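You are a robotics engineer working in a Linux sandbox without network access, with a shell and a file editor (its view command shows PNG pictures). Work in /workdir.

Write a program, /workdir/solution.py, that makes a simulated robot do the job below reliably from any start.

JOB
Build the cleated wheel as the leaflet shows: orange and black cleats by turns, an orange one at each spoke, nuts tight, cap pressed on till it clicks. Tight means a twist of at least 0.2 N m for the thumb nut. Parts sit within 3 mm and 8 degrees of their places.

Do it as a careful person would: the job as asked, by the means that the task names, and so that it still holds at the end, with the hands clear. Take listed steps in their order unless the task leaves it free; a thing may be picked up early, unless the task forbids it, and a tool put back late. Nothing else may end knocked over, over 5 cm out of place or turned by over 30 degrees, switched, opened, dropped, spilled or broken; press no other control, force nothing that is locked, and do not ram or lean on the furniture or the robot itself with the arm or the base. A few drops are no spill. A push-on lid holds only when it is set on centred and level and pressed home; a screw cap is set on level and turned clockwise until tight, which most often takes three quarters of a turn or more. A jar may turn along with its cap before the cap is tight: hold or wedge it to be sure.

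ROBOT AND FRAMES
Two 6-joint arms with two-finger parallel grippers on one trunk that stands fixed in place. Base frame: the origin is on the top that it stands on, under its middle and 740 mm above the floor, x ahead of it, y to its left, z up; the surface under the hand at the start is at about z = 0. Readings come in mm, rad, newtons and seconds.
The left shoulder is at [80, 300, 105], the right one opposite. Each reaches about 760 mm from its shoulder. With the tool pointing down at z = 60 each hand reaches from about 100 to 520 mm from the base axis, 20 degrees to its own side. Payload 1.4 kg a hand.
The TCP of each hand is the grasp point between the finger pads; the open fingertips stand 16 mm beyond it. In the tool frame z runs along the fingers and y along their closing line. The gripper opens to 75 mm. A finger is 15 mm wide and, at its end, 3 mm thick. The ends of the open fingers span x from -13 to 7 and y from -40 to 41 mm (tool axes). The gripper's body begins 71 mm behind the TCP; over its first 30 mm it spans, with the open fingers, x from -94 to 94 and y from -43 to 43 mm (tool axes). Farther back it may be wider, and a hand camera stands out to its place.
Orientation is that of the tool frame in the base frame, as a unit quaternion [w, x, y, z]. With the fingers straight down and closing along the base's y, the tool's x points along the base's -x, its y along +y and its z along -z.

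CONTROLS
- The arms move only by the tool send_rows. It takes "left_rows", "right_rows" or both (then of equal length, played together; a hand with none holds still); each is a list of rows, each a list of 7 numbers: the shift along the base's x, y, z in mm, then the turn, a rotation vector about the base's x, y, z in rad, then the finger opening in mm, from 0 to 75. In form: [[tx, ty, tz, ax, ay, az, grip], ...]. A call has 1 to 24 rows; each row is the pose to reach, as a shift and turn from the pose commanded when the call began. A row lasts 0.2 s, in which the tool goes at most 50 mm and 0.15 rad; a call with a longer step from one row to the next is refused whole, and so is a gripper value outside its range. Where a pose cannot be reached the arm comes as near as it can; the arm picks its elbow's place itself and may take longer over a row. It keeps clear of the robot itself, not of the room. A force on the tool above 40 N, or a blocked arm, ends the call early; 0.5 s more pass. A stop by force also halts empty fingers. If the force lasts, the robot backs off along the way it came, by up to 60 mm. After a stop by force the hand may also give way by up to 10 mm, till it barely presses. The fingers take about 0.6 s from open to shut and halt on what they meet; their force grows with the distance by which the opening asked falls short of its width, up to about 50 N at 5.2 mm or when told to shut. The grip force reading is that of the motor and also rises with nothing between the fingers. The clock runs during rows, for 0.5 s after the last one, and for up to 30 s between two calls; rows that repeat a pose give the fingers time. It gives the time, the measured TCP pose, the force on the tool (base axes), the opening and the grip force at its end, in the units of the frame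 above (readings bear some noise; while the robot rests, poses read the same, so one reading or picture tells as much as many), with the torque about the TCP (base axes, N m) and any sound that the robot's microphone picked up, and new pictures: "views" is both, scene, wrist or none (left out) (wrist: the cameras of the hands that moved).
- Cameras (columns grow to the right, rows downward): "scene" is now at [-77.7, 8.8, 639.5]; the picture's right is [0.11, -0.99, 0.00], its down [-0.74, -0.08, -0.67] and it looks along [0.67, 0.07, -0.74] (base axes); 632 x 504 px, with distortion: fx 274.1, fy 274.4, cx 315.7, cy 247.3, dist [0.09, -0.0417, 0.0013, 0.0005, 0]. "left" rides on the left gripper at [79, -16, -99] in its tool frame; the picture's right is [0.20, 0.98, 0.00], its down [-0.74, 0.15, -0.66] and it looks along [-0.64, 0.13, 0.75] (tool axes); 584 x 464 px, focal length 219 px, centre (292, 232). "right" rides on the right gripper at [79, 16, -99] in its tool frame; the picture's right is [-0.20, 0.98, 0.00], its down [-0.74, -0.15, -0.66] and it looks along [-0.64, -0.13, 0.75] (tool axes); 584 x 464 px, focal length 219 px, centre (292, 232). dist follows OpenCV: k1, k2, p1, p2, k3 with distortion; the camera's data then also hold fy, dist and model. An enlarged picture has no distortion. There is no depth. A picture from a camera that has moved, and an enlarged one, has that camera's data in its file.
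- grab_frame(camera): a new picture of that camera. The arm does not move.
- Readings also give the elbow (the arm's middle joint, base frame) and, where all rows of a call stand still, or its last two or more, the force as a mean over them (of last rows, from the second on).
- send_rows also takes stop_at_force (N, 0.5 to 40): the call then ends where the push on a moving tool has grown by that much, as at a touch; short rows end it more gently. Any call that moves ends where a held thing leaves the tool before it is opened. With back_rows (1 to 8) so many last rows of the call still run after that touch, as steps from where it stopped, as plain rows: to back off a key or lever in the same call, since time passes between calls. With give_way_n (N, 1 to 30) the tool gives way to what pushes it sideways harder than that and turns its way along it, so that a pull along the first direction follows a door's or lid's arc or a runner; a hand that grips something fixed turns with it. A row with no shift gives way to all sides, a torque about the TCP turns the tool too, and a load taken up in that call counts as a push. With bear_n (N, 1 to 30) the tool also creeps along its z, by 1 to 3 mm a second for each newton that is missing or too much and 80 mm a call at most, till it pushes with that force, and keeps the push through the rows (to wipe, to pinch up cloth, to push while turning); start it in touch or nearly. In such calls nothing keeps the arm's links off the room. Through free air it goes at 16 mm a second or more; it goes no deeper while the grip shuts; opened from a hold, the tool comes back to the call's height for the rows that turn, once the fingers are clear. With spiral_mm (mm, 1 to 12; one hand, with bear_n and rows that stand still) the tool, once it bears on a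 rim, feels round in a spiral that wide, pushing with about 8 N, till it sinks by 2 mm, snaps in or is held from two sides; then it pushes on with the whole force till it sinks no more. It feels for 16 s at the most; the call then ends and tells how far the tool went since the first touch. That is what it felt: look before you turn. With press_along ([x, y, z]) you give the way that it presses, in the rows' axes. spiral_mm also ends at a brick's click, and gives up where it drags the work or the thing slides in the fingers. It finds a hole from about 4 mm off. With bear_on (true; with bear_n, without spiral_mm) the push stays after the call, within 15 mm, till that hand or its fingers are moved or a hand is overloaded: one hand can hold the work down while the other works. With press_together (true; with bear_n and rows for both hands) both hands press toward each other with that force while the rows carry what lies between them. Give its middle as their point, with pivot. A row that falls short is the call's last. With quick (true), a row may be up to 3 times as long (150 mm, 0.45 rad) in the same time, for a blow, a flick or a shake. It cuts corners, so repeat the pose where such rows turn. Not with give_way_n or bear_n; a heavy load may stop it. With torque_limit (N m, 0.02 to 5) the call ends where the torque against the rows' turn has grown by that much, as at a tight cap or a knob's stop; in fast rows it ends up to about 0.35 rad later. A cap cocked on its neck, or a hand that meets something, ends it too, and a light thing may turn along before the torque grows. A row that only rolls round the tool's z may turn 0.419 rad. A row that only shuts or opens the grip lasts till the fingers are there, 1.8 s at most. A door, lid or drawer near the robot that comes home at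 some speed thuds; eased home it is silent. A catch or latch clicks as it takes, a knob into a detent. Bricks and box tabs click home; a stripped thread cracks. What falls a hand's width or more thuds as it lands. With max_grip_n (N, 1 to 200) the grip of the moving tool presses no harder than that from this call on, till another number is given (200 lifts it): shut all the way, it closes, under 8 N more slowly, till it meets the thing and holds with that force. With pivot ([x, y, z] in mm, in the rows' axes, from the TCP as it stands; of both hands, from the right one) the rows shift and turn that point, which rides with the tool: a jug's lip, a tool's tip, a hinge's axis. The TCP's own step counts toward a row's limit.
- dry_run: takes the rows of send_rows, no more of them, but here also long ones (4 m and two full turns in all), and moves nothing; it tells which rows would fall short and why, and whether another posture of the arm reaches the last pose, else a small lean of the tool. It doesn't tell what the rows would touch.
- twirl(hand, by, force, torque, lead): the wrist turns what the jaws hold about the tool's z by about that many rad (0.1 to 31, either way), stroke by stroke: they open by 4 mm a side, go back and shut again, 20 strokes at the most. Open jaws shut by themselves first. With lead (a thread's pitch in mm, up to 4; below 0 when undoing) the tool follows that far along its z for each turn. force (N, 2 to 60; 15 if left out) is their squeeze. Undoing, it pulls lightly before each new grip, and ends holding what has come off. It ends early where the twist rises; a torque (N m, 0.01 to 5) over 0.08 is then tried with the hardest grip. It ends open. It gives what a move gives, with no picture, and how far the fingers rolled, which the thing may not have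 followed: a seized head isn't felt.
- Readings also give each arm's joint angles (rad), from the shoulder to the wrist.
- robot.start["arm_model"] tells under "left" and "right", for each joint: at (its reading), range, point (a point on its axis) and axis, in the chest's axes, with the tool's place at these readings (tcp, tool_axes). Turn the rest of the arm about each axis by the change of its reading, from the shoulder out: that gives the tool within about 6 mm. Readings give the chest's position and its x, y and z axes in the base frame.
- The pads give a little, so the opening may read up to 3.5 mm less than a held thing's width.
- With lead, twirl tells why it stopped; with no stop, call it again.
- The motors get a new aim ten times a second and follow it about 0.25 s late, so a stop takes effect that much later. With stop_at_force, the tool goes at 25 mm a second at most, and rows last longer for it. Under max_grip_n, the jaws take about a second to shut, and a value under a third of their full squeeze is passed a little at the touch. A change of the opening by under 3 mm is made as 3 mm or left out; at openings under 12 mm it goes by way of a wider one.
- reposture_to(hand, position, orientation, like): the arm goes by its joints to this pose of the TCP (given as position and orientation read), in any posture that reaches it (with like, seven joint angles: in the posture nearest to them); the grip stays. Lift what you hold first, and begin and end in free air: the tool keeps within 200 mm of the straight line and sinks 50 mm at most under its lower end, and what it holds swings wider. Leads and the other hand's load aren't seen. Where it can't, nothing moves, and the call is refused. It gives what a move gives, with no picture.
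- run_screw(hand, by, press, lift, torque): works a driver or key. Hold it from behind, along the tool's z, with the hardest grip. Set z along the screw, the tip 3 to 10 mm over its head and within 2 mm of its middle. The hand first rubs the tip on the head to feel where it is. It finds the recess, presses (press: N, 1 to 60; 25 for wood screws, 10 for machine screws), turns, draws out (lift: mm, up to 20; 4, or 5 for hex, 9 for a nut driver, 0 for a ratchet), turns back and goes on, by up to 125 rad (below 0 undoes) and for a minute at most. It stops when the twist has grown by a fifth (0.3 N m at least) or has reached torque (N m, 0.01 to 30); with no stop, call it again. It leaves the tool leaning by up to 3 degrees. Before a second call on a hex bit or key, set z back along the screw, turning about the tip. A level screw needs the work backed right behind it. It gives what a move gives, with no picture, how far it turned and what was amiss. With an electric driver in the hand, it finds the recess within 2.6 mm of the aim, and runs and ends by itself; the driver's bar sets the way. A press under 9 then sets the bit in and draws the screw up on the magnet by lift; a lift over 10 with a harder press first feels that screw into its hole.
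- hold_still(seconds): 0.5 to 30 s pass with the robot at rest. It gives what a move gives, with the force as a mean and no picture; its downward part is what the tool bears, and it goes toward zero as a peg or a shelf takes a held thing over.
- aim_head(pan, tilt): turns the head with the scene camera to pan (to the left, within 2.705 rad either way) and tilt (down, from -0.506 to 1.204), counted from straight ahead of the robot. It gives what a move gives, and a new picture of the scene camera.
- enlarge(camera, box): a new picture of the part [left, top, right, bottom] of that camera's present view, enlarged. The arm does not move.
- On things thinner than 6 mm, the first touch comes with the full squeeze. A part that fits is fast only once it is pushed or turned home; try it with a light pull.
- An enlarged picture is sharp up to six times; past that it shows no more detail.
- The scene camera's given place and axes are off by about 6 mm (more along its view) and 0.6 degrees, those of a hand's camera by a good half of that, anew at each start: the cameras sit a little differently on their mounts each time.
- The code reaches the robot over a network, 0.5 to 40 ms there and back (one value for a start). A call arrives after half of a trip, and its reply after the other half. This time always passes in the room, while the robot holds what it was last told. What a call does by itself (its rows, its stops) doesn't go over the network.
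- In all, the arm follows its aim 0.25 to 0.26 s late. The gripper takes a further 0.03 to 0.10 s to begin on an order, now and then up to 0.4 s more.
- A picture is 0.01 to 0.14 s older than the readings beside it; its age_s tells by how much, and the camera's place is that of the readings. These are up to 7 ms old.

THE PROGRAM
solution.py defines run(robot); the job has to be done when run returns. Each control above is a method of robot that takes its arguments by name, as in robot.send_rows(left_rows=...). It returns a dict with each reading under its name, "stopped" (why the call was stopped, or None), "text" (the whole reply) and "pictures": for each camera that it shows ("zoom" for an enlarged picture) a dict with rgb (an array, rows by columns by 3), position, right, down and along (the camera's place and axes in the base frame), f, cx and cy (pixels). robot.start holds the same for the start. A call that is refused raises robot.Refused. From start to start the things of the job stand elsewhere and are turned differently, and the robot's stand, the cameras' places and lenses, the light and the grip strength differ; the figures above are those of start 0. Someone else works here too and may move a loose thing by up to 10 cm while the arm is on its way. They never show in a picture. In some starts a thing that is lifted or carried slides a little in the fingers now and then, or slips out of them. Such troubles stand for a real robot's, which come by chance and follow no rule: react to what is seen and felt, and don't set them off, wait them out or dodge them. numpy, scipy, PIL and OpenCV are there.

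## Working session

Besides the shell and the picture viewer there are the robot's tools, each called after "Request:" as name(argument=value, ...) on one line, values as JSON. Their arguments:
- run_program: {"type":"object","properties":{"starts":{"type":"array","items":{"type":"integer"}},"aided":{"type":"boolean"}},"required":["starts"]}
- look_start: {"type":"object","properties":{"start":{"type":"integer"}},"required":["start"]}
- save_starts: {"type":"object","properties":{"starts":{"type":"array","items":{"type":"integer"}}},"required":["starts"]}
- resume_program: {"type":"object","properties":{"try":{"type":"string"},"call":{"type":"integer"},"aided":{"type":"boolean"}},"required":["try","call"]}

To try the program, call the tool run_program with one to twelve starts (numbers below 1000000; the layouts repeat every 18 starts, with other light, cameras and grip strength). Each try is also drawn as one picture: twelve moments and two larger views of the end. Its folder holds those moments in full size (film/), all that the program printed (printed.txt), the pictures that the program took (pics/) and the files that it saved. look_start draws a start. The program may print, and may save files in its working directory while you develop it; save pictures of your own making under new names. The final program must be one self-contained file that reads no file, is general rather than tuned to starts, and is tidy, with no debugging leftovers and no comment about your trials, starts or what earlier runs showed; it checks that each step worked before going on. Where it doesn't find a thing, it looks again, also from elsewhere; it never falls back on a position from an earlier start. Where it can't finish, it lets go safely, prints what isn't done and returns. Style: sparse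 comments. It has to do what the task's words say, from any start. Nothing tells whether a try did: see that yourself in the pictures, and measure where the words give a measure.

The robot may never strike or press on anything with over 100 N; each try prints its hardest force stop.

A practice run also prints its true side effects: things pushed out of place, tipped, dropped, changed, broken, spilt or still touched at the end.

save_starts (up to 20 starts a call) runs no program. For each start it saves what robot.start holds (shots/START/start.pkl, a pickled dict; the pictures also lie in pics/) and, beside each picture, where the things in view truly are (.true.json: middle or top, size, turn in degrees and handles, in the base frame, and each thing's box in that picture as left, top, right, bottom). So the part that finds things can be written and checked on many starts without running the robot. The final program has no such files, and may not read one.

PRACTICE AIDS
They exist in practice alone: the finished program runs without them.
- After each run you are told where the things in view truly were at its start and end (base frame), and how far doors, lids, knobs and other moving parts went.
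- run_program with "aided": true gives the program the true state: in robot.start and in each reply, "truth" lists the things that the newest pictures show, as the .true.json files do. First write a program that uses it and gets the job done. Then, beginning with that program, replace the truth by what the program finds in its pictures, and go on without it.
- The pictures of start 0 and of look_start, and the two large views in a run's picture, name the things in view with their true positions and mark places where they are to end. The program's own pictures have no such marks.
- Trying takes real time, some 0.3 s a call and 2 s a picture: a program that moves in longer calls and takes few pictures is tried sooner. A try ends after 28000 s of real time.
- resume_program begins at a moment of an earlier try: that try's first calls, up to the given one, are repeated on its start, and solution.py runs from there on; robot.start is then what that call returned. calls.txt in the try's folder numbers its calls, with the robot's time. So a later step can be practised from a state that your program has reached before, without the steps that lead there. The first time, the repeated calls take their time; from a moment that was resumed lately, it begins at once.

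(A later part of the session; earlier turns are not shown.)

```bash
cd /workdir && wc -l p/*.py && cat tools/full.py && cat p/8_job.py
```

```text
  121 p/1_geometry.py
  351 p/2_shapes.py
  181 p/3_vision.py
  117 p/4_belief.py
  237 p/5_arm.py
  192 p/6_scene.py
  229 p/7_paths.py
  418 p/8_job.py
 1846 total
import sys; sys.path.insert(0,'/workdir/tools')
def run(robot):
    import dbg
    from dbg import S,log,np,K,cv2
    @dbg.guard
    def main(r):
        job=S.Job(r); job.build()
        job.park_both()
        job.head.whole(); log('DONE'); print('DONE')
    main(robot)
# ---------------------------------------------------------------- the job

NUDGED = np.array([8, 8, 0, 0, 0, 0.1])
SLIPPED = np.array([2.5, 2.5, 3, 0.07, 0.07, 0.1])
RAISED = np.array([0, 0, 10, 0, 0, 0])
GRIPPED = [0.7, 0.7, 0.4, 0.012, 0.012, 0.03]
SEATED = [0.4, 0.4, 0.3, 0.003, 0.003, 0.01]
FINGER_ROOM = 14
CLEAR = 20  # height over a grip at which the fingertips are clear of the part
REGRIP_COST = 2.0
FLEX = 0.45  # mm by which the readings overstate the travel, per newton
TIGHT = 0.24  # N m, with the wrist's own friction


class Seat:
    """Where a part belongs on its holder.

    over, entry and release are heights above that place: to come in at, to first meet the holder at, to let go at.
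    """

    def __init__(self, holder, T, over, entry, release=0.0, push_fit=False):
        self.holder, self.local = holder, T
        self.over, self.entry, self.release, self.push_fit = over, entry, release, push_fit

    def at(self, x=None):
        return self.holder.at(x) @ self.local


class Planner(Workspace):
    """Chooses arms and grips, and places on the table to change them at."""

    def strain(self, arm, part, holds, poses, heights, least_room=0.05):
        """The cost per pose, symmetry and hold, with the part raised by each height; infinite where it won't do."""
        tools = np.reshape(poses, (-1, 1, 1, 4, 4)) @ part.shape.symmetry[:, None] @ holds.poses
        tilt = np.arccos(np.clip(-tools[..., 2, 2], -1, 1))
        cost, solids = np.full(tilt.shape, np.inf), self.solids(part)
        downward = np.argwhere(tilt < 1.1)
        q, room = arm.solve(up(heights)[:, None] @ tools[tuple(downward.T)])
        room = room.min(0)
        reachable = np.flatnonzero(room > least_room)
        for first in range(0, len(reachable), 500):
            n = reachable[first:first + 500]
            i = tuple(downward[n].T)
            fingers, hand = self.clearance(arm, q[0, n], holds.widths[i[2]] + FINGER_ROOM, solids)
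            strain = 0.06 / room[n] + 1 / np.maximum(fingers, 0.5) + 6 / np.maximum(hand, 3) + tilt[i] * (0.5 + 2 * tilt[i])
            own = np.min([self.clearance(arm, postures[n], 75, GUARDED) for postures in q], (0, 1))
            across = np.maximum(norm(tools[i][:, :3, 3] - arm.base, axis=1) - 400, 0) * (tools[i][:, 0, 3] < arm.base[0] + 20)
            strain += np.maximum(10 - own, 0) ** 2 / 60 + across / 30 + arm.dread(q[0, n])
            cost[i] = np.where((fingers > 0) & (hand > 4), strain, np.inf)
        return cost

    def picking(self, part, poses):
        """The cost per arm, pose, symmetry and grip."""
        return np.array([self.strain(arm, part, part.shape.grips, poses, [0, 15]) for arm in self.arms])

    def seating(self, arm, part, holds, seat, least_room=0.05):
        return self.strain(arm, part, holds, seat.at(), [seat.release, seat.over], least_room)[0]

    def finishing(self, part, seat):
        """The cost per arm and grip of going straight to the seat."""
        grips = part.shape.grips
        return np.array([self.seating(arm, part, grips, seat).min(0) + grips.costs for arm in self.arms])

    def rests(self, part):
        """Poses for the part on free places of the table, handy for either arm or for both."""
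        points = GRID[::6, ::6].reshape(-1, 3)
        edge = (self.table_half - abs(apply(inv(self.table), points)[:, :2])).min(1)
        gap = np.minimum(distances(points + Z, self.solids(part, -1000), 130), edge)
        far = np.array([abs(norm((points - arm.base)[:, :2], axis=1) - 300) for arm in self.arms])
        chosen = []
        for cost in [far.max(0)] * 3 + [far[0], far[1]] * 3:
            cost = np.where(gap > part.shape.reach + 15, cost - 2 * gap, np.inf)
            if np.isfinite(cost).any():
                chosen.append(shift(points[cost.argmin()]) @ turn(Z, angles(12))[:, None] @ np.array(part.shape.rests))
                gap[norm(points - points[cost.argmin()], axis=1) < 70] = 0
        return np.reshape(chosen, (-1, 4, 4))

    def outlook(self, part, seat, rests):
        """The cost of finishing by way of the rests: per arm and grip when held, and per rest."""
        at_rest = self.picking(part, rests).min(2)
        held = direct = self.finishing(part, seat)
        for _ in range(4):
            resting = (at_rest + held[:, None]).min((0, 2)) + REGRIP_COST
            held = np.minimum(direct, (at_rest + resting[:, None]).min(1, initial=np.inf) + part.shape.grips.costs)
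        return held, resting

    def admitted(self, part, holds, cost):
        """The cheapest arm, hold and width that the robot's own guard admits, and the offset to come in from."""
        for a, s, k in sorted(np.argwhere(np.isfinite(cost)), key=lambda i: cost[tuple(i)])[:300]:
            arm, hold = self.arms[a], part.shape.symmetry[s] @ holds.poses[k]
            T = part.at() @ hold
            self.make_room(arm, [arm.reach(T)])
            if arm.may_take(T) and arm.may_take(up(CLEAR) @ T):
                for hover in 50 * Z + np.outer((0, 20, 40), unit((T[:3, 3] - self.nearest_arm(T[:3, 3]).base) * (1, 1, 0))):
                    if arm.may_take(shift(hover) @ T):
                        self.note('PLAN', part.shape.name, cost[a, s, k].round(2), arm.name, k, np.degrees(np.arccos(-hold[2, 2])).round(), hover.round())
                        return arm, hold, holds.widths[k], hover
        raise Trouble(f'no way to get at the {part.shape.name}')

    def choose_grip(self, part, seat):
        picking = self.picking(part, part.at())[:, 0]
        direct = picking + self.finishing(part, seat)[:, None]
        with contextlib.suppress(Trouble):
            return self.admitted(part, part.shape.grips, np.where(direct < picking.min() + REGRIP_COST + 1, direct, np.inf))
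        return self.admitted(part, part.shape.grips, picking + self.outlook(part, seat, self.rests(part))[0][:, None])

    def choose_place(self, arm, part, seat, regrip):
        """Where the held part goes next: a pose on the table, or None for its seat."""
        hold = Holds([inv(arm.holding())])
        hold.widths += arm.reading('opening') - 4
        cost, place = self.seating(arm, part, hold, seat, 0.02), None
        if regrip or np.isinf(cost.min()):
            rests = self.rests(part)
            cost = self.strain(arm, part, hold, rests, [3, 15])[..., 0] + self.outlook(part, seat, rests)[1][:, None]
            if not np.isfinite(cost).any():
                raise Trouble(f'no place to set the {part.shape.name} down')
            cost, place = cost[cheapest(cost)[0]], rests[cheapest(cost)[0]]
        part.attach(arm, np.zeros(6), inv(part.shape.symmetry[cost.argmin()]))
        return place

    def choose_pair(self, parts, seats):
        """Matches like parts to their seats and gives the pair that is hardest, while there is still most room."""
        picking = np.array([self.picking(part, part.at()).min((1, 2)) for part in parts])
        finishing = np.array([self.finishing(parts[0], seat) for seat in seats])
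        cost = np.minimum((picking[:, None] + finishing).min((2, 3)), 10)
        i, k = max(zip(*linear_sum_assignment(cost)), key=lambda pair: cost[pair] * (cost[pair] < 10))
        return parts[i], seats[k]


class Job(Planner):
    def approach(self, arm, T, opening):
        arm.opening = opening
        self.go(arm, arm.reach(T))

    def pick(self, part, arm, grip, width, hover):
        self.approach(arm, shift(hover) @ part.at() @ grip, width + FINGER_ROOM)
        if part.parent is self.rack:
            self.look(arm.eye, self.rack, NUDGED)
        for height in (CLEAR, 0):
            if not self.look(arm.eye, part, part.in_own_axes(NUDGED)):
                part.lose()
                raise Trouble(f'the {part.shape.name} is not where it was')
            arm.glide(up(height) @ part.at() @ grip)
        self.look(arm.eye, part)
        arm.creep(part.at() @ grip, 10 * Z, 1.5)
        arm.grip(0)
        if abs(arm.reading('opening') - width + 1.2) > 3.5:
            part.blur(part.in_own_axes(NUDGED / 2))
            raise Trouble(f'missed the {part.shape.name}')
        part.attach(arm, GRIPPED)
        part.local = shift(-Y * (part.local @ grip)[1, 3]) @ part.local
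        arm.held = part
        self.draw_out(arm, part)
        arm.glide(shift(1.2 * hover) @ arm.at())
        self.look(arm.eye, part, SLIPPED)

    def draw_out(self, arm, part):
        """Brings a part out from under the wheel, if it lies there."""
        P = apply(part.at(), part.shape.corners) - self.stand.at()[:3, 3]
        under = WHEEL_RADIUS + 4 - norm(P[:, :2], axis=1).min()
        if under > 0 and P[:, 2].min() < 20 and part.lost:
            arm.glide(shift(under * unit(P.mean(0) * (1, 1, 0)) + 2 * Z) @ arm.at(), 30)

    def let_go(self, arm, T, sigma, holder=None):
        arm.grip(arm.reading('opening') + 11)
        arm.held.put(T, sigma, holder)
        arm.held = None
        arm.glide(up(50) @ arm.at())
        self.belief.fade(arm.slack, 0, SLACK)

    def set_down(self, arm, part, T):
        self.note('SETDOWN', T[:3].round(2).tolist())
        self.go(arm, arm.reach(up(50) @ T @ inv(arm.holding())))
        self.look(arm.eye, part, SLIPPED)
        arm.carry(up(10) @ T)
        self.look(arm.eye, part, SLIPPED)
        arm.carry(up(-3) @ T, 20, push=0)
        self.let_go(arm, T, np.zeros(6))
        part.lay(T, RESTING)

    def look_at_wheel(self, eye):
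        view = self.frame(eye, self.stand, 0)
        for part in (self.stand, self.drum, self.plate):
            if part.seat or part is self.stand:
                self.measure(view, eye, part)

    def miss(self, arm, part, seat, both_eyes=True):
        """Looks how far the held part is from its seat."""
        part.blur([0.15, 0.15, 0.15, 0.003, 0.003, 0.005])
        self.look_at_wheel(arm.eye)
        if not self.look(arm.eye, part, SLIPPED):
            self.look(arm.eye, part, 2.5 * SLIPPED)
        if both_eyes and self.in_sight(self.head.first, self.head, apply(part.at(), part.shape.body), part).mean() > 0.3:
            self.look(self.head, part)
        miss = untwist(part.seen_from(seat)())
        self.note('miss', miss * (1, 1, 1, 1000, 1000, 1000))
        return miss

    def align(self, arm, part, seat, goal, tolerance):
        for n in range(4):
            miss = self.miss(arm, part, seat, n == 0) - np.r_[goal, 0, 0, 0]
            if abs(miss[2]) < 3.5 and norm(miss[:2]) < (1.5 + 0.2 * n) * tolerance:
                return
            if norm(miss[:3]) > 4 or norm(miss[3:]) > 0.02 or norm(miss[:2]) > 1.5:
                arm.carry(seat.at() @ shift(goal), 40)
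            arm.creep(seat.at() @ shift(goal) @ inv(arm.holding()), arm.holding()[:3, 3], tolerance)

    def sink(self, arm, seat, contact, most):
        """Pushes a part down its seat, harder whenever nothing gives, then twisting it to and fro.

        contact is the part's pose in the tool.
        """
        def height():
            return (inv(seat.at()) @ arm.at() @ contact)[2, 3]

        force, twists = 0, [0] + [0.2, -0.2, 0.3, -0.3, 0.3, -0.3, 0] * seat.push_fit
        while twists and not arm.snapped and height() > -3 - FLEX * (force + 5):
            before = height()
            goal = seat.at() @ up(before - 6) @ turn(Z, twists[0]) @ inv(contact)
            if not twists[0] or arm.solve(goal)[1] > 0.02:
                arm.glide(goal, 20, push=force)
            self.note('SINK', force, height().round(1), arm.reading('contact_force'), len(twists))
            if before - height() < 3:
                if max(arm.reading('contact_force')[2], force - 3) < most:
                    force += 3
                else:
                    twists.pop(0)
        arm.relax()

    def insert(self, arm, part, seat):
        self.go(arm, arm.reach(seat.at() @ up(seat.over + 10) @ inv(arm.holding())))
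        self.align(arm, part, seat, seat.over * Z, 3)
        caught = max(seat.entry - 12, (seat.entry + seat.release) / 2)
        for attempt in range(8):
            offset = level([polar(0.6 * np.sqrt(max(attempt - 1, 0)), 2.4 * attempt)], 0)[0]
            arm.carry(seat.at() @ shift(offset + (seat.entry + 5) * Z), 40)
            self.belief.fade(arm.slack, attempt == 0, SLACK)
            self.align(arm, part, seat, offset + (seat.entry + 4.5) * Z, 0.5)
            arm.carry(seat.at() @ shift(offset + (seat.entry - 12) * Z), 20, push=0)
            self.note('PECK', untwist(part.seen_from(seat)()) * (1, 1, 1, 1000, 1000, 1000))
            if seat.push_fit:
                self.sink(arm, seat, arm.holding(), 18)
            elif seat.release + 2 < part.seen_from(seat)()[2, 3] < seat.entry - 6.5:
                arm.carry(seat.at() @ up(seat.release - 4), 30, push=0)
            self.belief.blur(arm.slack, [1.5, 1.5, 2.5, 0.012, 0.012, 0.012])
            miss = self.miss(arm, part, seat)
            if arm.snapped or miss[2] < caught or seat.push_fit and norm(miss[:2]) < 1 and miss[2] < seat.entry - 1:
                break
            if abs(miss[2] - seat.entry) < 3:
                # It stands on the rim, which tells its height and so its depth in the picture.
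                on_rim = up(seat.entry - 0.2 - miss[2]) @ twist(miss)
                self.belief.update(part.seen_from(seat), on_rim, covariance([1e3, 1e3, 0.3, 10, 10, 10]))
                self.note('RIM', untwist(part.seen_from(seat)()) * (1, 1, 1, 1000, 1000, 1000))
        else:
            raise Trouble(f'the {part.shape.name} does not go in')
        part.seat = seat
        self.let_go(arm, seat.local @ up(seat.release * (part.shape is NUT)), SEATED, seat.holder)

    def height(self, part):
        """Looks how high a part stands on its seat."""
        arm = min(self.arms, key=lambda arm: norm(arm.at()[:3, 3] - part.middle()))
        for roll in (None, 0):
            if roll is None or self.face(arm, part.middle(), 200, roll):
                self.look_at_wheel(arm.eye)
                part.blur(RAISED / 5)
                if sum(self.look(eye, part, RAISED) for eye in (arm.eye, self.head)) > 0.45:
                    self.note('SEATED', untwist(part.seen_from(part.seat)()) * (1, 1, 1, 1000, 1000, 1000))
                    return part.seen_from(part.seat)()[2, 3]
        part.lose()
        raise Trouble(f'the {part.shape.name} is not in its place')

    def stroke(self, arm, nut):
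        """The postures on the nut along the longest clockwise stroke."""
        T = nut.at() @ turn(Z, -angles(72))
        q, room = arm.solve(T @ NUT.grips.poses[0] @ inv(twist(self.belief.x[arm.slack])))
        fingers, hand = self.clearance(arm, q, 38, self.solids(nut))
        good = (room > 0.025) & (fingers > 1) & (hand > 10)
        lengths = [np.roll(good, -first).argmin() for first in range(72)]
        return np.roll(q, -np.argmax(lengths), 0)[:max(lengths)]

    def tighten(self, nut):
        """Runs a nut down with a light grip, then turns it with the full grip till the twist shows that it is tight."""
        arm = max(self.arms, key=lambda arm: len(self.stroke(arm, nut)) - norm(nut.middle() - arm.base) / 100)
        q = self.stroke(arm, nut)
        if len(q) < 10:
            raise Trouble('no room to turn a thumb nut')
        grip = inv(nut.at()) @ arm.chain(q[len(q) // 2])[-1]
        self.approach(arm, up(30) @ nut.at() @ grip, 38)
        self.look_at_wheel(arm.eye)
        arm.glide(nut.at() @ grip)
        down = False
        for _ in range(6 + 500 // len(q)):
            q = self.stroke(arm, nut)
            arm.follow(q[abs(q[:, 5] - arm.joints()[5]).argmin()::-1], rate=1.6)
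            arm.grip(0, 200 if down else 30)
            twists = []
            for posture in q[1:9 * down]:
                arm.follow([posture], push=0)
                twists.append(arm.reading('moment')[2])
            if down:
                self.note('TWISTS', np.array(twists), arm.reading('grip_force'))
            if down and np.mean(twists[-5:]) > TIGHT:
                arm.grip(38)
                arm.glide(up(50) @ arm.at())
                return
            arm.follow(q[8 * down:], push=0, rate=1.6)
            down = arm.reading('moment')[2] > 0.11
            self.note('STROKE', len(q), arm.reading('moment'), nut.seen_from(nut.seat)()[2, 3].round(1))
            nut.local = nut.local @ up(-np.clip(nut.seen_from(nut.seat)()[2, 3], 0, (len(q) - 1) / 72))
            arm.grip(36)
        raise Trouble('a thumb nut does not get tight')

    def press(self, part):
        """Presses a part down its seat with the fingertips."""
        pushes = part.shape.pushes
        cost = np.array([self.strain(arm, part, pushes, part.at(), [5, 10])[0] + pushes.costs for arm in self.arms])
        arm, push, width, _ = self.admitted(part, pushes, cost)
        self.approach(arm, up(25) @ part.at() @ push, width)
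        self.look_at_wheel(arm.eye)
        arm.glide(up(6) @ part.at() @ push, 40)
        arm.creep(up(6) @ part.at() @ push, TIP * Z, 0.7)
        self.sink(arm, part.seat, inv(push), 27 if part.seat.push_fit else 7)
        arm.glide(up(40) @ arm.at())
        arm.grip(50)

    def settle(self, part):
        """Checks a part that was let go on its seat, and brings it home."""
        if part.shape is NUT:
            self.height(part)
            self.tighten(part)
        for presses in range(4):
            if presses:
                self.press(part)
            fast = {CAP: any(arm.snapped for arm in self.arms), BEARING: presses}.get(part.shape, True)
            if self.height(part) < 2 and fast:
                return
        raise Trouble(f'the {part.shape.name} does not go home')

    def back_off(self, part, seat):
        """Gets the hands clear after a trouble. A part that has left the fingers over its seat may have dropped in."""
        for arm in self.arms:
            arm.mishaps.append(arm.joints())
            if arm.held:
                arm.grip(0)
            if arm.held and arm.reading('opening') < 3:
                arm.held = None
                self.check_seat(part, seat, seat.over + 15) or part.lose()
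            if distances(arm.at()[:3, 3], self.solids()) < 65:
                if not arm.held:
                    arm.grip(arm.reading('opening') + 10)
                arm.glide(up(50) @ arm.at())
                self.belief.fade(arm.slack, 0, SLACK)

    @staticmethod
    def check_seat(part, seat, height):
        """Takes a part that is in line with its seat, below a height, to be on it."""
        T = part.seen_from(seat)() @ part.shape.symmetry
        miss = untwist(T)
        if ((norm(miss[:, :2], axis=1) < 4) & (abs(miss[:, 2]) < height) & (norm(miss[:, 3:], axis=1) < 0.2)).any():
            part.put(seat.local, SEATED, seat.holder)
            part.seat = seat
        return part.seat

    def bring(self, part, seat, regrip):
        if not part.found:
            self.search([part])
            self.check_seat(part, seat, seat.entry - 5)
        for _ in range(5):
            if part.seat:
                return self.settle(part)
            if part.parent not in self.arms:
                self.pick(part, *self.choose_grip(part, seat))
                regrip = False
            place = self.choose_place(part.parent, part, seat, regrip)
            if place is None:
                self.insert(part.parent, part, seat)
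            else:
                self.set_down(part.parent, part, place)
        raise Trouble(f'no grip brings the {part.shape.name} to its place')

    def install(self, parts, seats):
        parts, seats = list(parts), list(seats)
        while parts:
            part, seat = self.choose_pair(parts, seats)
            for attempt in itertools.count():
                try:
                    if attempt:
                        self.back_off(part, seat)
                    self.bring(part, seat, attempt > 1)
                    break
                except Trouble as trouble:
                    self.note('TROUBLE', trouble)
                    if attempt == 9:
                        raise
            parts.remove(part)
            seats.remove(seat)
            for arm in self.arms:
                arm.mishaps.clear()
            self.note('CK', self)

    def steps(self):
        slots = [Seat(self.drum, turn(Z, angle) @ shift(66 * X), 54, 46, 24) for angle in angles(12)]
        return [([self.drum], [Seat(self.stand, up(34), 92, 66.5)]),
                (self.cleats[:6], slots[1::2]),
                (self.cleats[6:], slots[::2]),
                ([self.plate], [Seat(self.stand, up(80), 46, 20.5)]),
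                (self.nuts, [Seat(self.stand, shift((*stud, 84)), 30, 16.5, 6) for stud in STUDS]),
                ([self.bearing], [Seat(self.stand, up(84), 46, 36, push_fit=True)]),
                ([self.cap], [Seat(self.stand, up(110), 20, 9.5, push_fit=True)])]

    def build(self):
        self.survey()
        self.note('CK', self)
        for parts, seats in self.steps():
            self.install(parts, seats)

    def note(self, *words):
        pass
```

```bash
cd /workdir && cat p/5_arm.py p/7_paths.py
```

```text
# ---------------------------------------------------------------- the arms

LOW = np.array([-2.583, -1.536, 0.035, -1.536, 0.035, -2.059])
HIGH = np.array([3.019, 2.059, 3.054, 1.536, 3.107, 2.059])
STIFFNESS = np.array([80, 80, 80, 10, 10, 10]) * 1000.0
FRICTION = np.array([6.5, 9, 8.5, 6, 7, 6]) / 1000
BACKLASH = 0.002
BEND = np.array([0, 7, 5, 7, 3, 0]) / 1000  # by which a level link hangs lower than its joint reads
SLACK = [0.6] * 3 + [0.0025] * 3
TCP_FROM_WRIST = np.array([44, 0, 166.3])
FINGER_BALLS = np.array([(3.5, 1.5, 13.5, 2.5), (-3.5, 1.5, 13.5, 2.5), (3, 2.5, 2, 3), (-6, 2.5, 2, 3), (-15, 2.5, 2, 3),
                         (1, 4, -14, 4.5), (-13, 4, -14, 4.5), (-27, 4, -14, 4.5), (-2, 8, -33, 8), (-22, 8, -33, 8),
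                         (-41, 8, -33, 8), (-6, 12, -55, 13), (-28, 12, -55, 13), (-50, 12, -55, 13)])
HAND_BALLS = np.vstack([lattice((-78, -45, -12), (-27, 0, 27), [-87], [17]),
                        [(-44, 0, -125, 38), (-44, 0, -170, 38), (20, 0, -125, 14), (45, 0, -118, 14), (84, 0, -106, 30)]])
WRIST_BALLS = np.array([(74, 0, 70, 40), (30, 0, 30, 36)])
FOREARM_BALLS = np.array([(245, 0, 60, 50), *lattice((196, 147, 98), [0], [55], [42]), (45, 0, 40, 52), (0, 0, 0, 52)])
UPPER_ARM_BALLS = lattice([0], [0], (211, 158, 106, 53), [42])
SHOULDER_RADIUS = 66


class Arm:
    """An arm with soft joints. Its angles and poses are the true ones, as far as the belief knows them."""

    def __init__(self, robot, belief, name):
        self.robot, self.belief, self.name = robot, belief, name
        self.sign = 1 if name == 'right' else -1
        self.base = np.array([60, -300 * self.sign, 105])
        self.mount = Frame(belief, shift(self.base) @ turn(Y, -0.015), [15, 15, 15, 0.005, 0.008, 0.012])
        self.offsets, self.bends = belief.add([0, 0.012, 0.01, 0.045, 0.035, 0.06]), belief.add(0.6 * BEND)
        self.slack = belief.add(SLACK)
        self.reply, self.q, self.play, self.snapped = {}, None, 0.0, False
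        self.read(robot.start)
        self.aim = self.as_read(self.q)
        self.sag, self.opening, self.held, self.mishaps = np.zeros(6), 75.0, None, []
        self.eye = Eye(robot, belief, name, [3.5] * 3 + [0.005] * 3, self)
        belief.update(self.at, self.aim, covariance([2, 2, 2, 1, 1, 1]))

    def chain(self, q, mount=None):
        """The frames of the six joints, each turning about its own axis in axes(), and of the tool."""
        steps = [(0, 0, 0), (20, 0, 0), (0, 0, 264), (245, 0, 60), (74, 0, 0), (0, 0, 0)]
        turns = np.moveaxis(q - np.array([0, 0, 1, 0, 1, 0]) * np.pi / 2, -1, 0)
        links = [shift(step) @ turn(axis, angle) for step, axis, angle in zip(steps, self.axes(), turns)]
        links[0] = (self.mount.at() if mount is None else mount) @ links[0]
        return list(itertools.accumulate(links + [turn(Y, np.pi / 2) @ shift(TCP_FROM_WRIST)], np.matmul))

    def as_read(self, q):
        return self.chain(q, shift(self.base))[-1]

    def axes(self):
        return [Z * self.sign, Y, Y, Y, -Z * self.sign, X * self.sign]

    def solve(self, T, mount=None):
        """The joint angles for tool poses and the room left to the joints' ends, below zero where out of reach."""
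        T = inv(self.mount.at() if mount is None else mount) @ T
        x, y, z = np.moveaxis(T[..., :3, 3] - T[..., :3, :3] @ TCP_FROM_WRIST, -1, 0)
        azimuth = np.arctan2(y, x)
        M = turn(Z, -azimuth) @ T @ turn(Y, -np.pi / 2)
        pitch = np.arctan2(-M[..., 2, 0], M[..., 0, 0])
        yaw, roll = np.arcsin(np.clip(M[..., 1, 0], -1, 1)), np.arctan2(-M[..., 1, 2], M[..., 1, 1])
        r, h = np.hypot(x, y) - 20 - 74 * np.cos(pitch), z + 74 * np.sin(pitch)
        upper, fore, span = 264, np.hypot(245, 60), np.clip(np.hypot(r, h), 20, 516)
        shoulder = np.arctan2(r, h) - np.arccos((upper ** 2 + span ** 2 - fore ** 2) / (2 * upper * span))
        bend = np.arccos((span ** 2 - upper ** 2 - fore ** 2) / (2 * upper * fore))
        elbow = bend + np.arctan2(60, 245)
        q = np.stack([azimuth * self.sign, shoulder, elbow, pitch - shoulder - elbow + np.pi / 2,
                      np.pi / 2 - yaw * self.sign, roll * self.sign], -1)
        as_read = q - self.error(q, self.belief.x)
        return q, np.minimum(np.minimum(as_read - LOW, HIGH - as_read).min(-1), bend - 0.3)

    def reach(self, T):
        """The joint angles for a tool pose, leaned or else shifted outward by as little as the joints' ends allow."""
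        outward = unit((T[:3, 3] - self.base) * (1, 1, 0))
        for shifts in ([0], np.arange(5, 150, 10)):
            out, lean = lattice(shifts, np.arange(0, 1.2, 0.03)).T
            R = rot(np.outer(lean, np.cross(outward, Z))) @ T[:3, :3]
            q, room = self.solve(pose(R, T[:3, 3] + np.outer(out, outward)))
            if room.max() > 0.012:
                return q[np.argmax(room > 0.012)]
        raise Trouble(f'the {self.name} arm cannot reach')

    def dread(self, q):
        """How near the postures are to those at which something went wrong."""
        return sum((np.exp(-6 * ((q - bad) ** 2).sum(-1)) for bad in self.mishaps), np.zeros(len(q)))

    def error(self, q, x):
        """By how much the true joint angles exceed their readings."""
        lever = np.concatenate([0 * q[..., :1], np.sin(np.cumsum(q[..., 1:4], -1)), np.cos(q[..., 4:])], -1)
        return x[..., self.offsets] + (BEND + x[..., self.bends]) * lever

    def joints(self, x=None):
        return self.q + self.error(self.q, self.belief.x if x is None else x) - np.eye(6)[0] * self.play * BACKLASH

    def at(self, x=None):
        x = self.belief.x if x is None else x
        return self.chain(self.joints(x), self.mount.at(x))[-1] @ twist(x[..., self.slack])

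    def balls(self, q, opening):
        """Centres and radii of balls that cover the fingers, the hand, the wrist, the forearm and, last, the upper arm."""
        frames = self.chain(q)
        finger = FINGER_BALLS[:, :3] + np.multiply.outer(opening, Y / 2)[..., None, :]
        centres = [apply(frames[-1], P) for P in (finger, finger * (1, -1, 1), HAND_BALLS[:, :3])]
        links = [WRIST_BALLS, FOREARM_BALLS, UPPER_ARM_BALLS]
        centres += [apply(frame, balls[:, :3]) for frame, balls in zip(frames[3:0:-1], links)]
        return np.concatenate(centres, -2), np.vstack([FINGER_BALLS, FINGER_BALLS, HAND_BALLS, *links])[:, 3]

    def fingers(self):
        gap = self.reading('opening') / 2
        return [pose(np.array([X, Z, side * Y]).T, side * gap * Y) for side in (1, -1)]

    def reading(self, name):
        return np.array(self.reply[f'{self.name}_{name}'], float)

    def read(self, reply):
        self.reply.update({key: value for key, value in reply.items() if key != 'pictures'})
        self.snapped |= 'snap' in reply['text']
        rounded = self.as_read(np.delete(self.reading('joint angles'), 2))
        q = self.solve(pose(rounded[:3, :3], self.reading('position')), shift(self.base))[0]
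        if self.q is not None:
            self.play = np.clip(self.play + (q - self.q)[0] / BACKLASH, -1, 1)
            self.belief.fade(self.slack, 0.985 * np.exp(-norm(q - self.q)), SLACK)
        self.q = q

    def rows(self, poses):
        turns = rotvec(poses[:, :3, :3] @ self.aim[:3, :3].T)
        for last, this in zip(turns, turns[1:]):
            if norm(this - last) > np.pi:
                this -= 2 * np.pi * unit(this)
        return {f'{self.name}_rows': np.c_[(poses - self.aim)[:, :3, 3], turns, [self.opening] * len(poses)].tolist()}

    def send(self, poses, **options):
        path = [self.aim]
        for T in poses:
            last = path[-1]
            step, swing = (T - last)[:3, 3], rotvec(T[:3, :3] @ last[:3, :3].T)
            pieces = int(max(norm(step) / 48, norm(swing) / (0.4 if options.get('quick') else 0.125))) + 1
            path += [pose(rot(swing * k) @ last[:3, :3], last[:3, 3] + step * k) for k in np.arange(1, pieces + 1) / pieces]
        for first in range(1, len(path), 20):
            part = np.array(path[first:first + 20])
            reply = self.robot.send_rows(**self.rows(part), **options)
            self.read(reply)
            self.aim = part[-1]
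            why = reply['stopped'] or ', '.join(words for words in ('out of reach', 'leant on something') if words in reply['text'])
            if why:
                self.resume()
                raise Trouble(f'the {self.name} arm stopped: {why}')

    def yielding(self, q, force, moment=(0, 0, 0)):
        """How far the joints give under a force and moment on the TCP."""
        frames = self.chain(q)
        return np.array([(F[:3, :3] @ axis) @ (np.cross((frames[-1] - F)[:3, 3], force) + 1000 * np.array(moment))
                         for F, axis in zip(frames, self.axes())]) / STIFFNESS

    def droop(self, q, push=0):
        return self.sag + self.yielding(q, Z * ((self.held.shape.weight if self.held else 0) - push))

    def resume(self):
        """After a stop the robot has changed the commanded pose; this makes it a known one again."""
        self.aim = self.as_read(self.q - self.yielding(self.q, self.reading('contact_force'), self.reading('moment')))
        for rise in (0, 20, 50):
            q = self.reach(up(rise) @ self.at())
            aim = self.as_read(q - self.error(q, self.belief.x) + self.sag)
            quaternion = np.roll(Rotation.from_matrix(aim[:3, :3]).as_quat(), 1)
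            with contextlib.suppress(self.robot.Refused):
                self.read(self.robot.reposture_to(hand=self.name, position=aim[:3, 3].tolist(), orientation=quaternion.tolist(),
                                                  like=self.reading('joint angles').tolist()))
                self.aim = aim
                return

    def commands(self, waypoints, speed=200, push=0, rate=0.55):
        """The poses to ask for on a way through joint waypoints, leading each joint by its friction."""
        start = self.joints()
        q = dense([start, *waypoints], 12)
        T = self.chain(q)[-1]
        steps = untwist(inv(T[:-1]) @ T[1:])
        rows = np.r_[0, np.cumsum(5 * np.maximum(norm(steps[:, :3], axis=1) / speed, norm(steps[:, 3:], axis=1) / rate) + 1e-9)]
        n = np.arange(int(rows[-1]) + 3)
        pace = np.cumsum(np.minimum(np.minimum(n, n[::-1]) + 1, 3))
        q = np.array([np.interp(pace / pace[-1] * rows[-1], rows, joint) for joint in q.T]).T
        way = np.clip(np.diff(q, axis=0, prepend=[start]) / 1e-4, -1, 1)
        return self.as_read(np.clip(q - self.error(q, self.belief.x) + self.droop(q[-1], push) + FRICTION * way, LOW, HIGH))

    def rehearse(self, waypoints):
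        """What the robot has to say against a way."""
        poses = self.commands(waypoints)
        try:
            return self.robot.dry_run(**self.rows(poses[np.linspace(0, len(poses) - 1, 24).astype(int)]))['text']
        except self.robot.Refused:
            return 'would fall short'

    def may_take(self, T):
        return 'no clear posture' not in self.rehearse([self.reach(T)])

    def follow(self, waypoints, speed=200, push=None, rate=0.55):
        """Moves through joint waypoints. push is a downward force, where the tool is in touch."""
        self.send(self.commands(waypoints, speed, push or 0, rate), quick=rate > 0.6)
        if push is None:
            self.sag = np.clip(self.sag + 0.12 * np.clip(waypoints[-1] - self.joints(), -0.02, 0.02), -0.06, 0.06)

    def glide(self, T, speed=80, push=None):
        """Moves the tool to a pose in a straight line."""
        here = self.at()
        way = untwist(inv(here) @ T)
        shares = np.linspace(0, 1, int(norm(way[:3]) / 10) + 2)[1:]
        unslack = inv(twist(self.belief.x[self.slack]))
        self.follow([self.reach(here @ twist(share * way) @ unslack) for share in shares], speed, push)

    def creep(self, T, point, tolerance):
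        """Edges the tool toward a pose till a point of it is within the tolerance sideways.

        Every command lands a little off, so each joint is led up to its breakaway in small steps.
        """
        unslack = inv(twist(self.belief.x[self.slack]))
        lead = np.zeros(6)
        for _ in range(8):
            here = self.at()
            gap = (apply(T, point) - apply(here, point))[0]
            if norm(gap[:2]) < tolerance and abs(gap[2]) < 2.5:
                break
            step = self.solve(shift(gap * (1, 1, abs(gap[2]) > 2)) @ here @ unslack)[0] - self.joints()
            way = np.sign(step) * (abs(step) > tolerance / 600)
            lead = np.where(lead * way > 0, lead + 0.15 * way, 0.45 * way)
            self.send([self.as_read(self.q + self.droop(self.q) + 0.6 * step + lead * FRICTION)])

    def relax(self):
        way = untwist(inv(self.aim) @ self.as_read(self.q + self.sag))
        self.send(self.aim @ twist(np.outer(np.linspace(0.2, 1, 5), way)))

    def holding(self):
        return self.held.seen_from(self)()

    def carry(self, T, speed=80, push=None):
        self.glide(T @ inv(self.holding()), speed, push)

    def grip(self, opening, force=200):
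        self.opening = float(np.clip(opening, 0, 75))
        self.send([self.aim] * 3, max_grip_n=force)
# ---------------------------------------------------------------- getting about

MARGIN = 25.0
GUARD = 20.0  # the robot keeps its arms about this far apart, and its hands, counted as wide open, out of GUARDED
GUARDED = [(shift((60, y, 0)), (42, 110, 60, 0)) for y in (-300, 300)] + [(turn(Y, -0.38), (48, 31, 500, 0)), (up(0), (0, 0, 46, 72))]
RESTING = [2.5, 2.5, 0.7, 0.04, 0.04, 0.08]
PROPPED = [2.5, 2.5, 2.5, 0.08, 0.08, 0.08]


def placed(shapes):
    return [(at @ T, size) for shape, at in shapes for T, size in shape.solids]


class Workspace(Scene):
    """Moves the arms without touching anything."""

    def solids(self, skip=None, floor=-2.0):
        solids = placed(self.body() + [(part.shape, part.at()) for part in self.parts
                                       if part.found and part is not skip and part.parent not in self.arms])
        solids.append((up(floor - 1000), (9000, 9000, 1000, 0)))
        robot = inv(self.table)[:3, 3]
        for way in (X, -X, Y, -Y):
            edge = abs(way[:2]) @ self.table_half
            if edge - robot @ way > 300:
                solids.append((self.table @ shift(way * (edge + 2000)), (2000, 2000, 2000, 0)))
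        return solids

    def obstacles(self, arm):
        """What a travelling arm keeps off: the solids, the other arm and the layer in which unseen things may lie."""
        other = self.other(arm)
        centres, radii = other.balls(other.joints(), other.opening)
        own = GUARDED + [(other.at() @ shift((-44, 0, -45)), (50, 50, 70, GUARD))]
        own += [(shift(centre), (0, 0, r, r + GUARD)) for centre, r in zip(centres, radii) if r > 20]
        return self.solids(floor=30 if self.stand.found else SPINDLE_TOP) + own

    def other(self, arm):
        return self.arms[arm is self.arms[0]]

    def nearest_arm(self, point):
        return min(self.arms, key=lambda arm: norm(point - arm.base))

    @staticmethod
    def clearance(arm, q, opening, solids, load=np.zeros((0, 3))):
        """How far the fingers with their load, and the rest of the arm, are from the nearest solid, per posture."""
        centres, radii = arm.balls(q, opening)
        upper_arm, fingers = centres[:, -4:], len(load) + 2 * len(FINGER_BALLS)
        centres = np.concatenate([apply(arm.chain(q)[-1], load), centres[:, :-4]], 1)
        gaps = norm(centres[:, :, None] - upper_arm[:, None], axis=3).min(2) - 45
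        gaps[:, -4:] = np.inf
        gaps = np.minimum(gaps, distances(centres, solids, 85)) - np.r_[np.zeros(len(load)), radii[:-4]]
        return gaps[:, :fingers].min(1), gaps[:, fingers:].min(1)

    def travel(self, arm, goal):
        start, solids = arm.joints(), self.obstacles(arm)
        load = apply(arm.holding(), arm.held.shape.corners) if arm.held else np.zeros((0, 3))
        opening = max(arm.opening, arm.reading('opening'))

        def drawn_back(q, rise, pull, aside=0):
            T = arm.chain(q)[-1]
            inward = unit((arm.base - T[:3, 3]) * (1, 1, 0))
            with contextlib.suppress(Trouble):
                return arm.reach(shift(rise * Z + pull * inward + aside * np.cross(Z, inward)) @ T)
            return q

        def batches():
            yield 1, [[]]
            ends = [(drawn_back(start, *way), drawn_back(goal, *way)) for way in lattice((0, 30, 70, 120), (0, 70, 150))]
            yield 1, [vias for a, b in ends for vias in ([a], [b], [a, b])]
            for tolerance in (10, 20, 1000):
                ways = RANDOM.uniform((-20, -100, -60), (250, 250, 60), (50, 2, 3))
                yield tolerance, [[drawn_back(start, *a), drawn_back(goal, *b)] for a, b in ways]

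        def judge(vias):
            q = dense([start, *vias, goal], 24)
            gap = np.minimum(*self.clearance(arm, q, opening, solids, load))
            far = np.r_[0, np.cumsum(norm(np.diff(q, axis=0) * (300, 300, 300, 150, 150, 80), axis=1))]
            need = np.minimum(MARGIN, np.minimum(gap[0] + 0.2 * far, gap[-1] + 0.2 * (far[-1] - far)) - 3)
            lack = np.maximum(need - gap, 0).max() if gap.min() > min(gap[0], gap[-1], 8) - 4 else np.inf
            return far[-1] + 100 * lack, lack, vias

        routes = []
        for tolerance, batch in batches():
            routes = sorted([*routes, *map(judge, batch)], key=lambda route: (route[1] > tolerance, route[0]))
            for _ in range(min(6, sum(lack <= tolerance for _, lack, _ in routes))):
                way = [*routes.pop(0)[2], goal]
                if 'fall short' not in arm.rehearse(way):
                    return arm.follow(way)
        arm.mishaps.append(goal)
        raise Trouble(f'no clear way for the {arm.name} arm')

    def park(self, arm, azimuth=0.0, coming=()):
        """Folds the arm up over its base, facing near the azimuth (outward is positive), clear of the other's postures."""
        other = self.other(arm)
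        aside, lean = lattice(np.arange(-1.2, 2.3 - azimuth, 0.2), (0, -0.4, 0.5)).T
        q = np.array([(-azimuth - a, b - 0.35, 1.45 - b, 1.45, np.pi / 2, 0) for a, b in zip(aside, lean)])
        gap = np.minimum(*self.clearance(arm, q, 75, self.obstacles(arm)))
        merit = np.minimum(gap, MARGIN + 3) - abs(aside) - abs(lean)
        for posture in (other.joints(), *coming):
            apart = norm(arm.balls(q, 75)[0][:, :, None] - other.balls(posture, 75)[0], axis=3).min(2)
            merit += 0.05 * np.minimum(apart, 150).sum(1) + 0.3 * np.minimum(apart.min(1), 150)
        if norm(q[merit.argmax()] - arm.joints()) > 0.25:
            self.travel(arm, q[merit.argmax()])

    def make_room(self, arm, postures=()):
        with contextlib.suppress(Trouble):
            self.park(self.other(arm), 0.3, postures)

    def go(self, arm, goal):
        self.make_room(arm, [goal])
        self.travel(arm, goal)

    def park_both(self, azimuth=0.0):
        for arm in sorted(self.arms, key=lambda arm: arm.at()[2, 3]):
            self.park(arm, azimuth)

    def face(self, arm, point, distance, roll=0.0, slant=0.0):
        """Brings the hand's camera to where it sees a point beyond the fingertips, from aside by the slant."""
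        self.make_room(arm)
        outward = unit((point - arm.base) * (1, 1, 0))
        aside = np.cross(Z, outward)
        lean, side, yaw, factor = lattice(np.arange(-0.2, 1.3, 0.2), (-0.5, -0.25, 0, 0.25, 0.5), angles(18), (1, 1.3, 1.7)).T
        R = (turn(aside, -lean) @ turn(outward, side) @ turn(Z, yaw) @ turn(Y, np.pi))[:, :3, :3]
        rays = R @ (-0.23, 0, 0.97) * (distance * factor)[:, None]
        q, room = arm.solve(pose(R, point - rays - R @ arm.eye.local[:3, 3]))
        cost = abs(q[:, 5] - roll) + 2 * norm(unit(rays) - unit(slant * aside - Z), axis=1) + 2 * factor + abs(side)
        order = np.argsort(np.where(room > 0.05, cost, np.inf))[:min(400, (room > 0.05).sum())]
        if len(order):
            sight = distances(point - rays[order, None] * np.linspace(0.12, 1, 30)[:, None], self.solids(self.stand))
            cost[order] += 3 * (sight.min(1) < 0)
            order = order[np.minimum(*self.clearance(arm, q[order], 75, self.obstacles(arm))) > MARGIN]
        for goal in q[order[np.argsort(cost[order])[:30:10]]]:
            with contextlib.suppress(Trouble):
                arm.opening = 75.0
                self.travel(arm, goal)
                return True
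        return False

    def calibrate(self, arm):
        """Learns the arm's errors from views of the stand."""
        for roll in (0, 1.3, -1.3):
            if self.face(arm, self.stand.middle(), 250, roll) and self.look(arm.eye, self.stand):
                self.look(arm.eye, self.stand)
        self.park(arm)

    def likeness(self, view, eye, shape):
        """The pixels in which a fallen part may show, leaving out the found things of its colour."""
        alike = [other for other in SHAPES if other is not PLATE] if shape is BEARING else [shape, LEAFLET]
        return self.open_view(view, eye, alike + [ORANGE, NUT, CAP])

    def locate(self, part, point):
        """Finds the pose of a part that lies anyhow near a point, from its silhouettes and then its edges."""
        shape, arm, silhouettes = part.shape, self.nearest_arm(point), []

        def picture(eye):
            view = eye.zoom(point, shape.reach + 35)
            mask = np.where(self.likeness(view, eye, shape), view.mask(shape.colours[0][0]), 0.4)
            silhouettes.append((view, eye.at(), mask))

        picture(self.head)
        for side in (1, -1):
            if self.face(arm, point, 170 + shape.reach, side * arm.sign, 0.45 * side):
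                picture(arm.eye)
        attitudes = Rotation.random(100, random_state=RANDOM).as_matrix() if not shape.big else rot(np.outer(angles(60), Z))
        propped = climb(shape, pose(attitudes, point) @ shift(-shape.middle), silhouettes, 1)
        propped = [T for T in propped if self.supported(part, T)][:24]
        resting = shift(point * (1, 1, 0)) @ turn(Z, angles(16))
        resting = np.vstack([climb(shape, resting @ rest, silhouettes, [1, 1, 0, 0, 0, 1])[:8] for rest in shape.rests])
        middle = apply((propped or resting)[0], shape.middle)[0]
        views = [(arm.eye.zoom(middle, shape.reach + 25), arm.eye), (silhouettes[0][0], self.head)]
        flat = self.choose(part, resting, RESTING, views), part.at()
        if not propped or self.choose(part, propped, PROPPED, views) < flat[0] + 0.08:
            part.lay(flat[1], RESTING)
        if self.measure(*views[0], part) and not self.taken(part) and self.face(arm, part.middle(), 150 + shape.reach):
            part.found = self.look(arm.eye, part) > 0.4 and self.supported(part, part.at())

    def supported(self, part, T):
        return abs(distances(apply(T, part.shape.body), self.solids(part, 0)).min()) < 7

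    def find_fallen(self, part, eye, view, tried):
        shape, colour, camera = part.shape, part.shape.colours[0][0], eye.at()
        pattern = [(colour, 10, np.vstack([circle(shape.reach * share) for share in (0.15, 0.4 if not shape.big else 0.9)])),
                   ('not ' + colour, 10, circle(shape.reach + 14))]
        points = []
        for T in spots(view, camera, pattern, [0], self.likeness(view, eye, shape), 2):
            ray = np.linspace(T[:3, 3] + 10 * Z, camera[:3, 3], 150)[:100]
            points.append(ray[self.in_sight(view, eye, ray).argmax()])
        for point in points:
            if not part.found and point[2] < 140 and sum(norm(point - other) < 25 for other in tried) < 2:
                tried.append(point)
                self.locate(part, point)

    def search(self, parts):
        """Looks for parts with the head, then with the hands' cameras wherever the table has been seen least."""
        within = (abs(apply(inv(self.table), GRID)[..., :2]) < self.table_half - 40).all(2)
        likely = np.exp(-norm(GRID - (parts[0] if parts[0].lost else self.stand).middle(), axis=2) / 400)
        unseen = likely * within * (np.min([norm(GRID - arm.base, axis=2) for arm in self.arms], 0) < 550)
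        unseen[distances(GRID + Z, self.solids(floor=-100)) < 5] = 0
        tried = []
        for azimuth in [0, 1.0] + [None] * 16:
            if all(part.found for part in parts):
                return
            eyes = [self.head]
            if azimuth is None:
                point = GRID[cheapest(-cv2.GaussianBlur(unseen, (0, 0), 8) * (unseen > 0))]
                unseen[norm(GRID - point, axis=2) < 80] *= 0.3
                arm = self.nearest_arm(point)
                eyes = [arm.eye, self.head] * self.face(arm, point, 280)
            else:
                self.park_both(azimuth)
            for eye in eyes:
                view = eye.whole()
                unseen *= 1 - 0.7 * overhead(view, eye.at(), self.open_view(view, eye, SHAPES), 10)
                for part in parts:
                    if not part.found and (part.shape.big or not part.lost):
                        self.find(part, eye, view)
                    if not part.found and part.lost:
                        self.find_fallen(part, eye, view, tried)
        if not all(part.found for part in parts):
            raise Trouble('cannot find the ' + ', '.join(part.shape.name for part in parts if not part.found))

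    def survey(self):
        for part in (self.leaflet, *self.nuts):
            self.find(part, self.head, self.head.first)
        self.park_both()
        self.find(self.leaflet, self.head, self.head.whole())
        self.search([self.leaflet, self.stand, self.drum])
        for arm in self.arms:
            self.calibrate(arm)
        self.search(self.parts[3:10])
```

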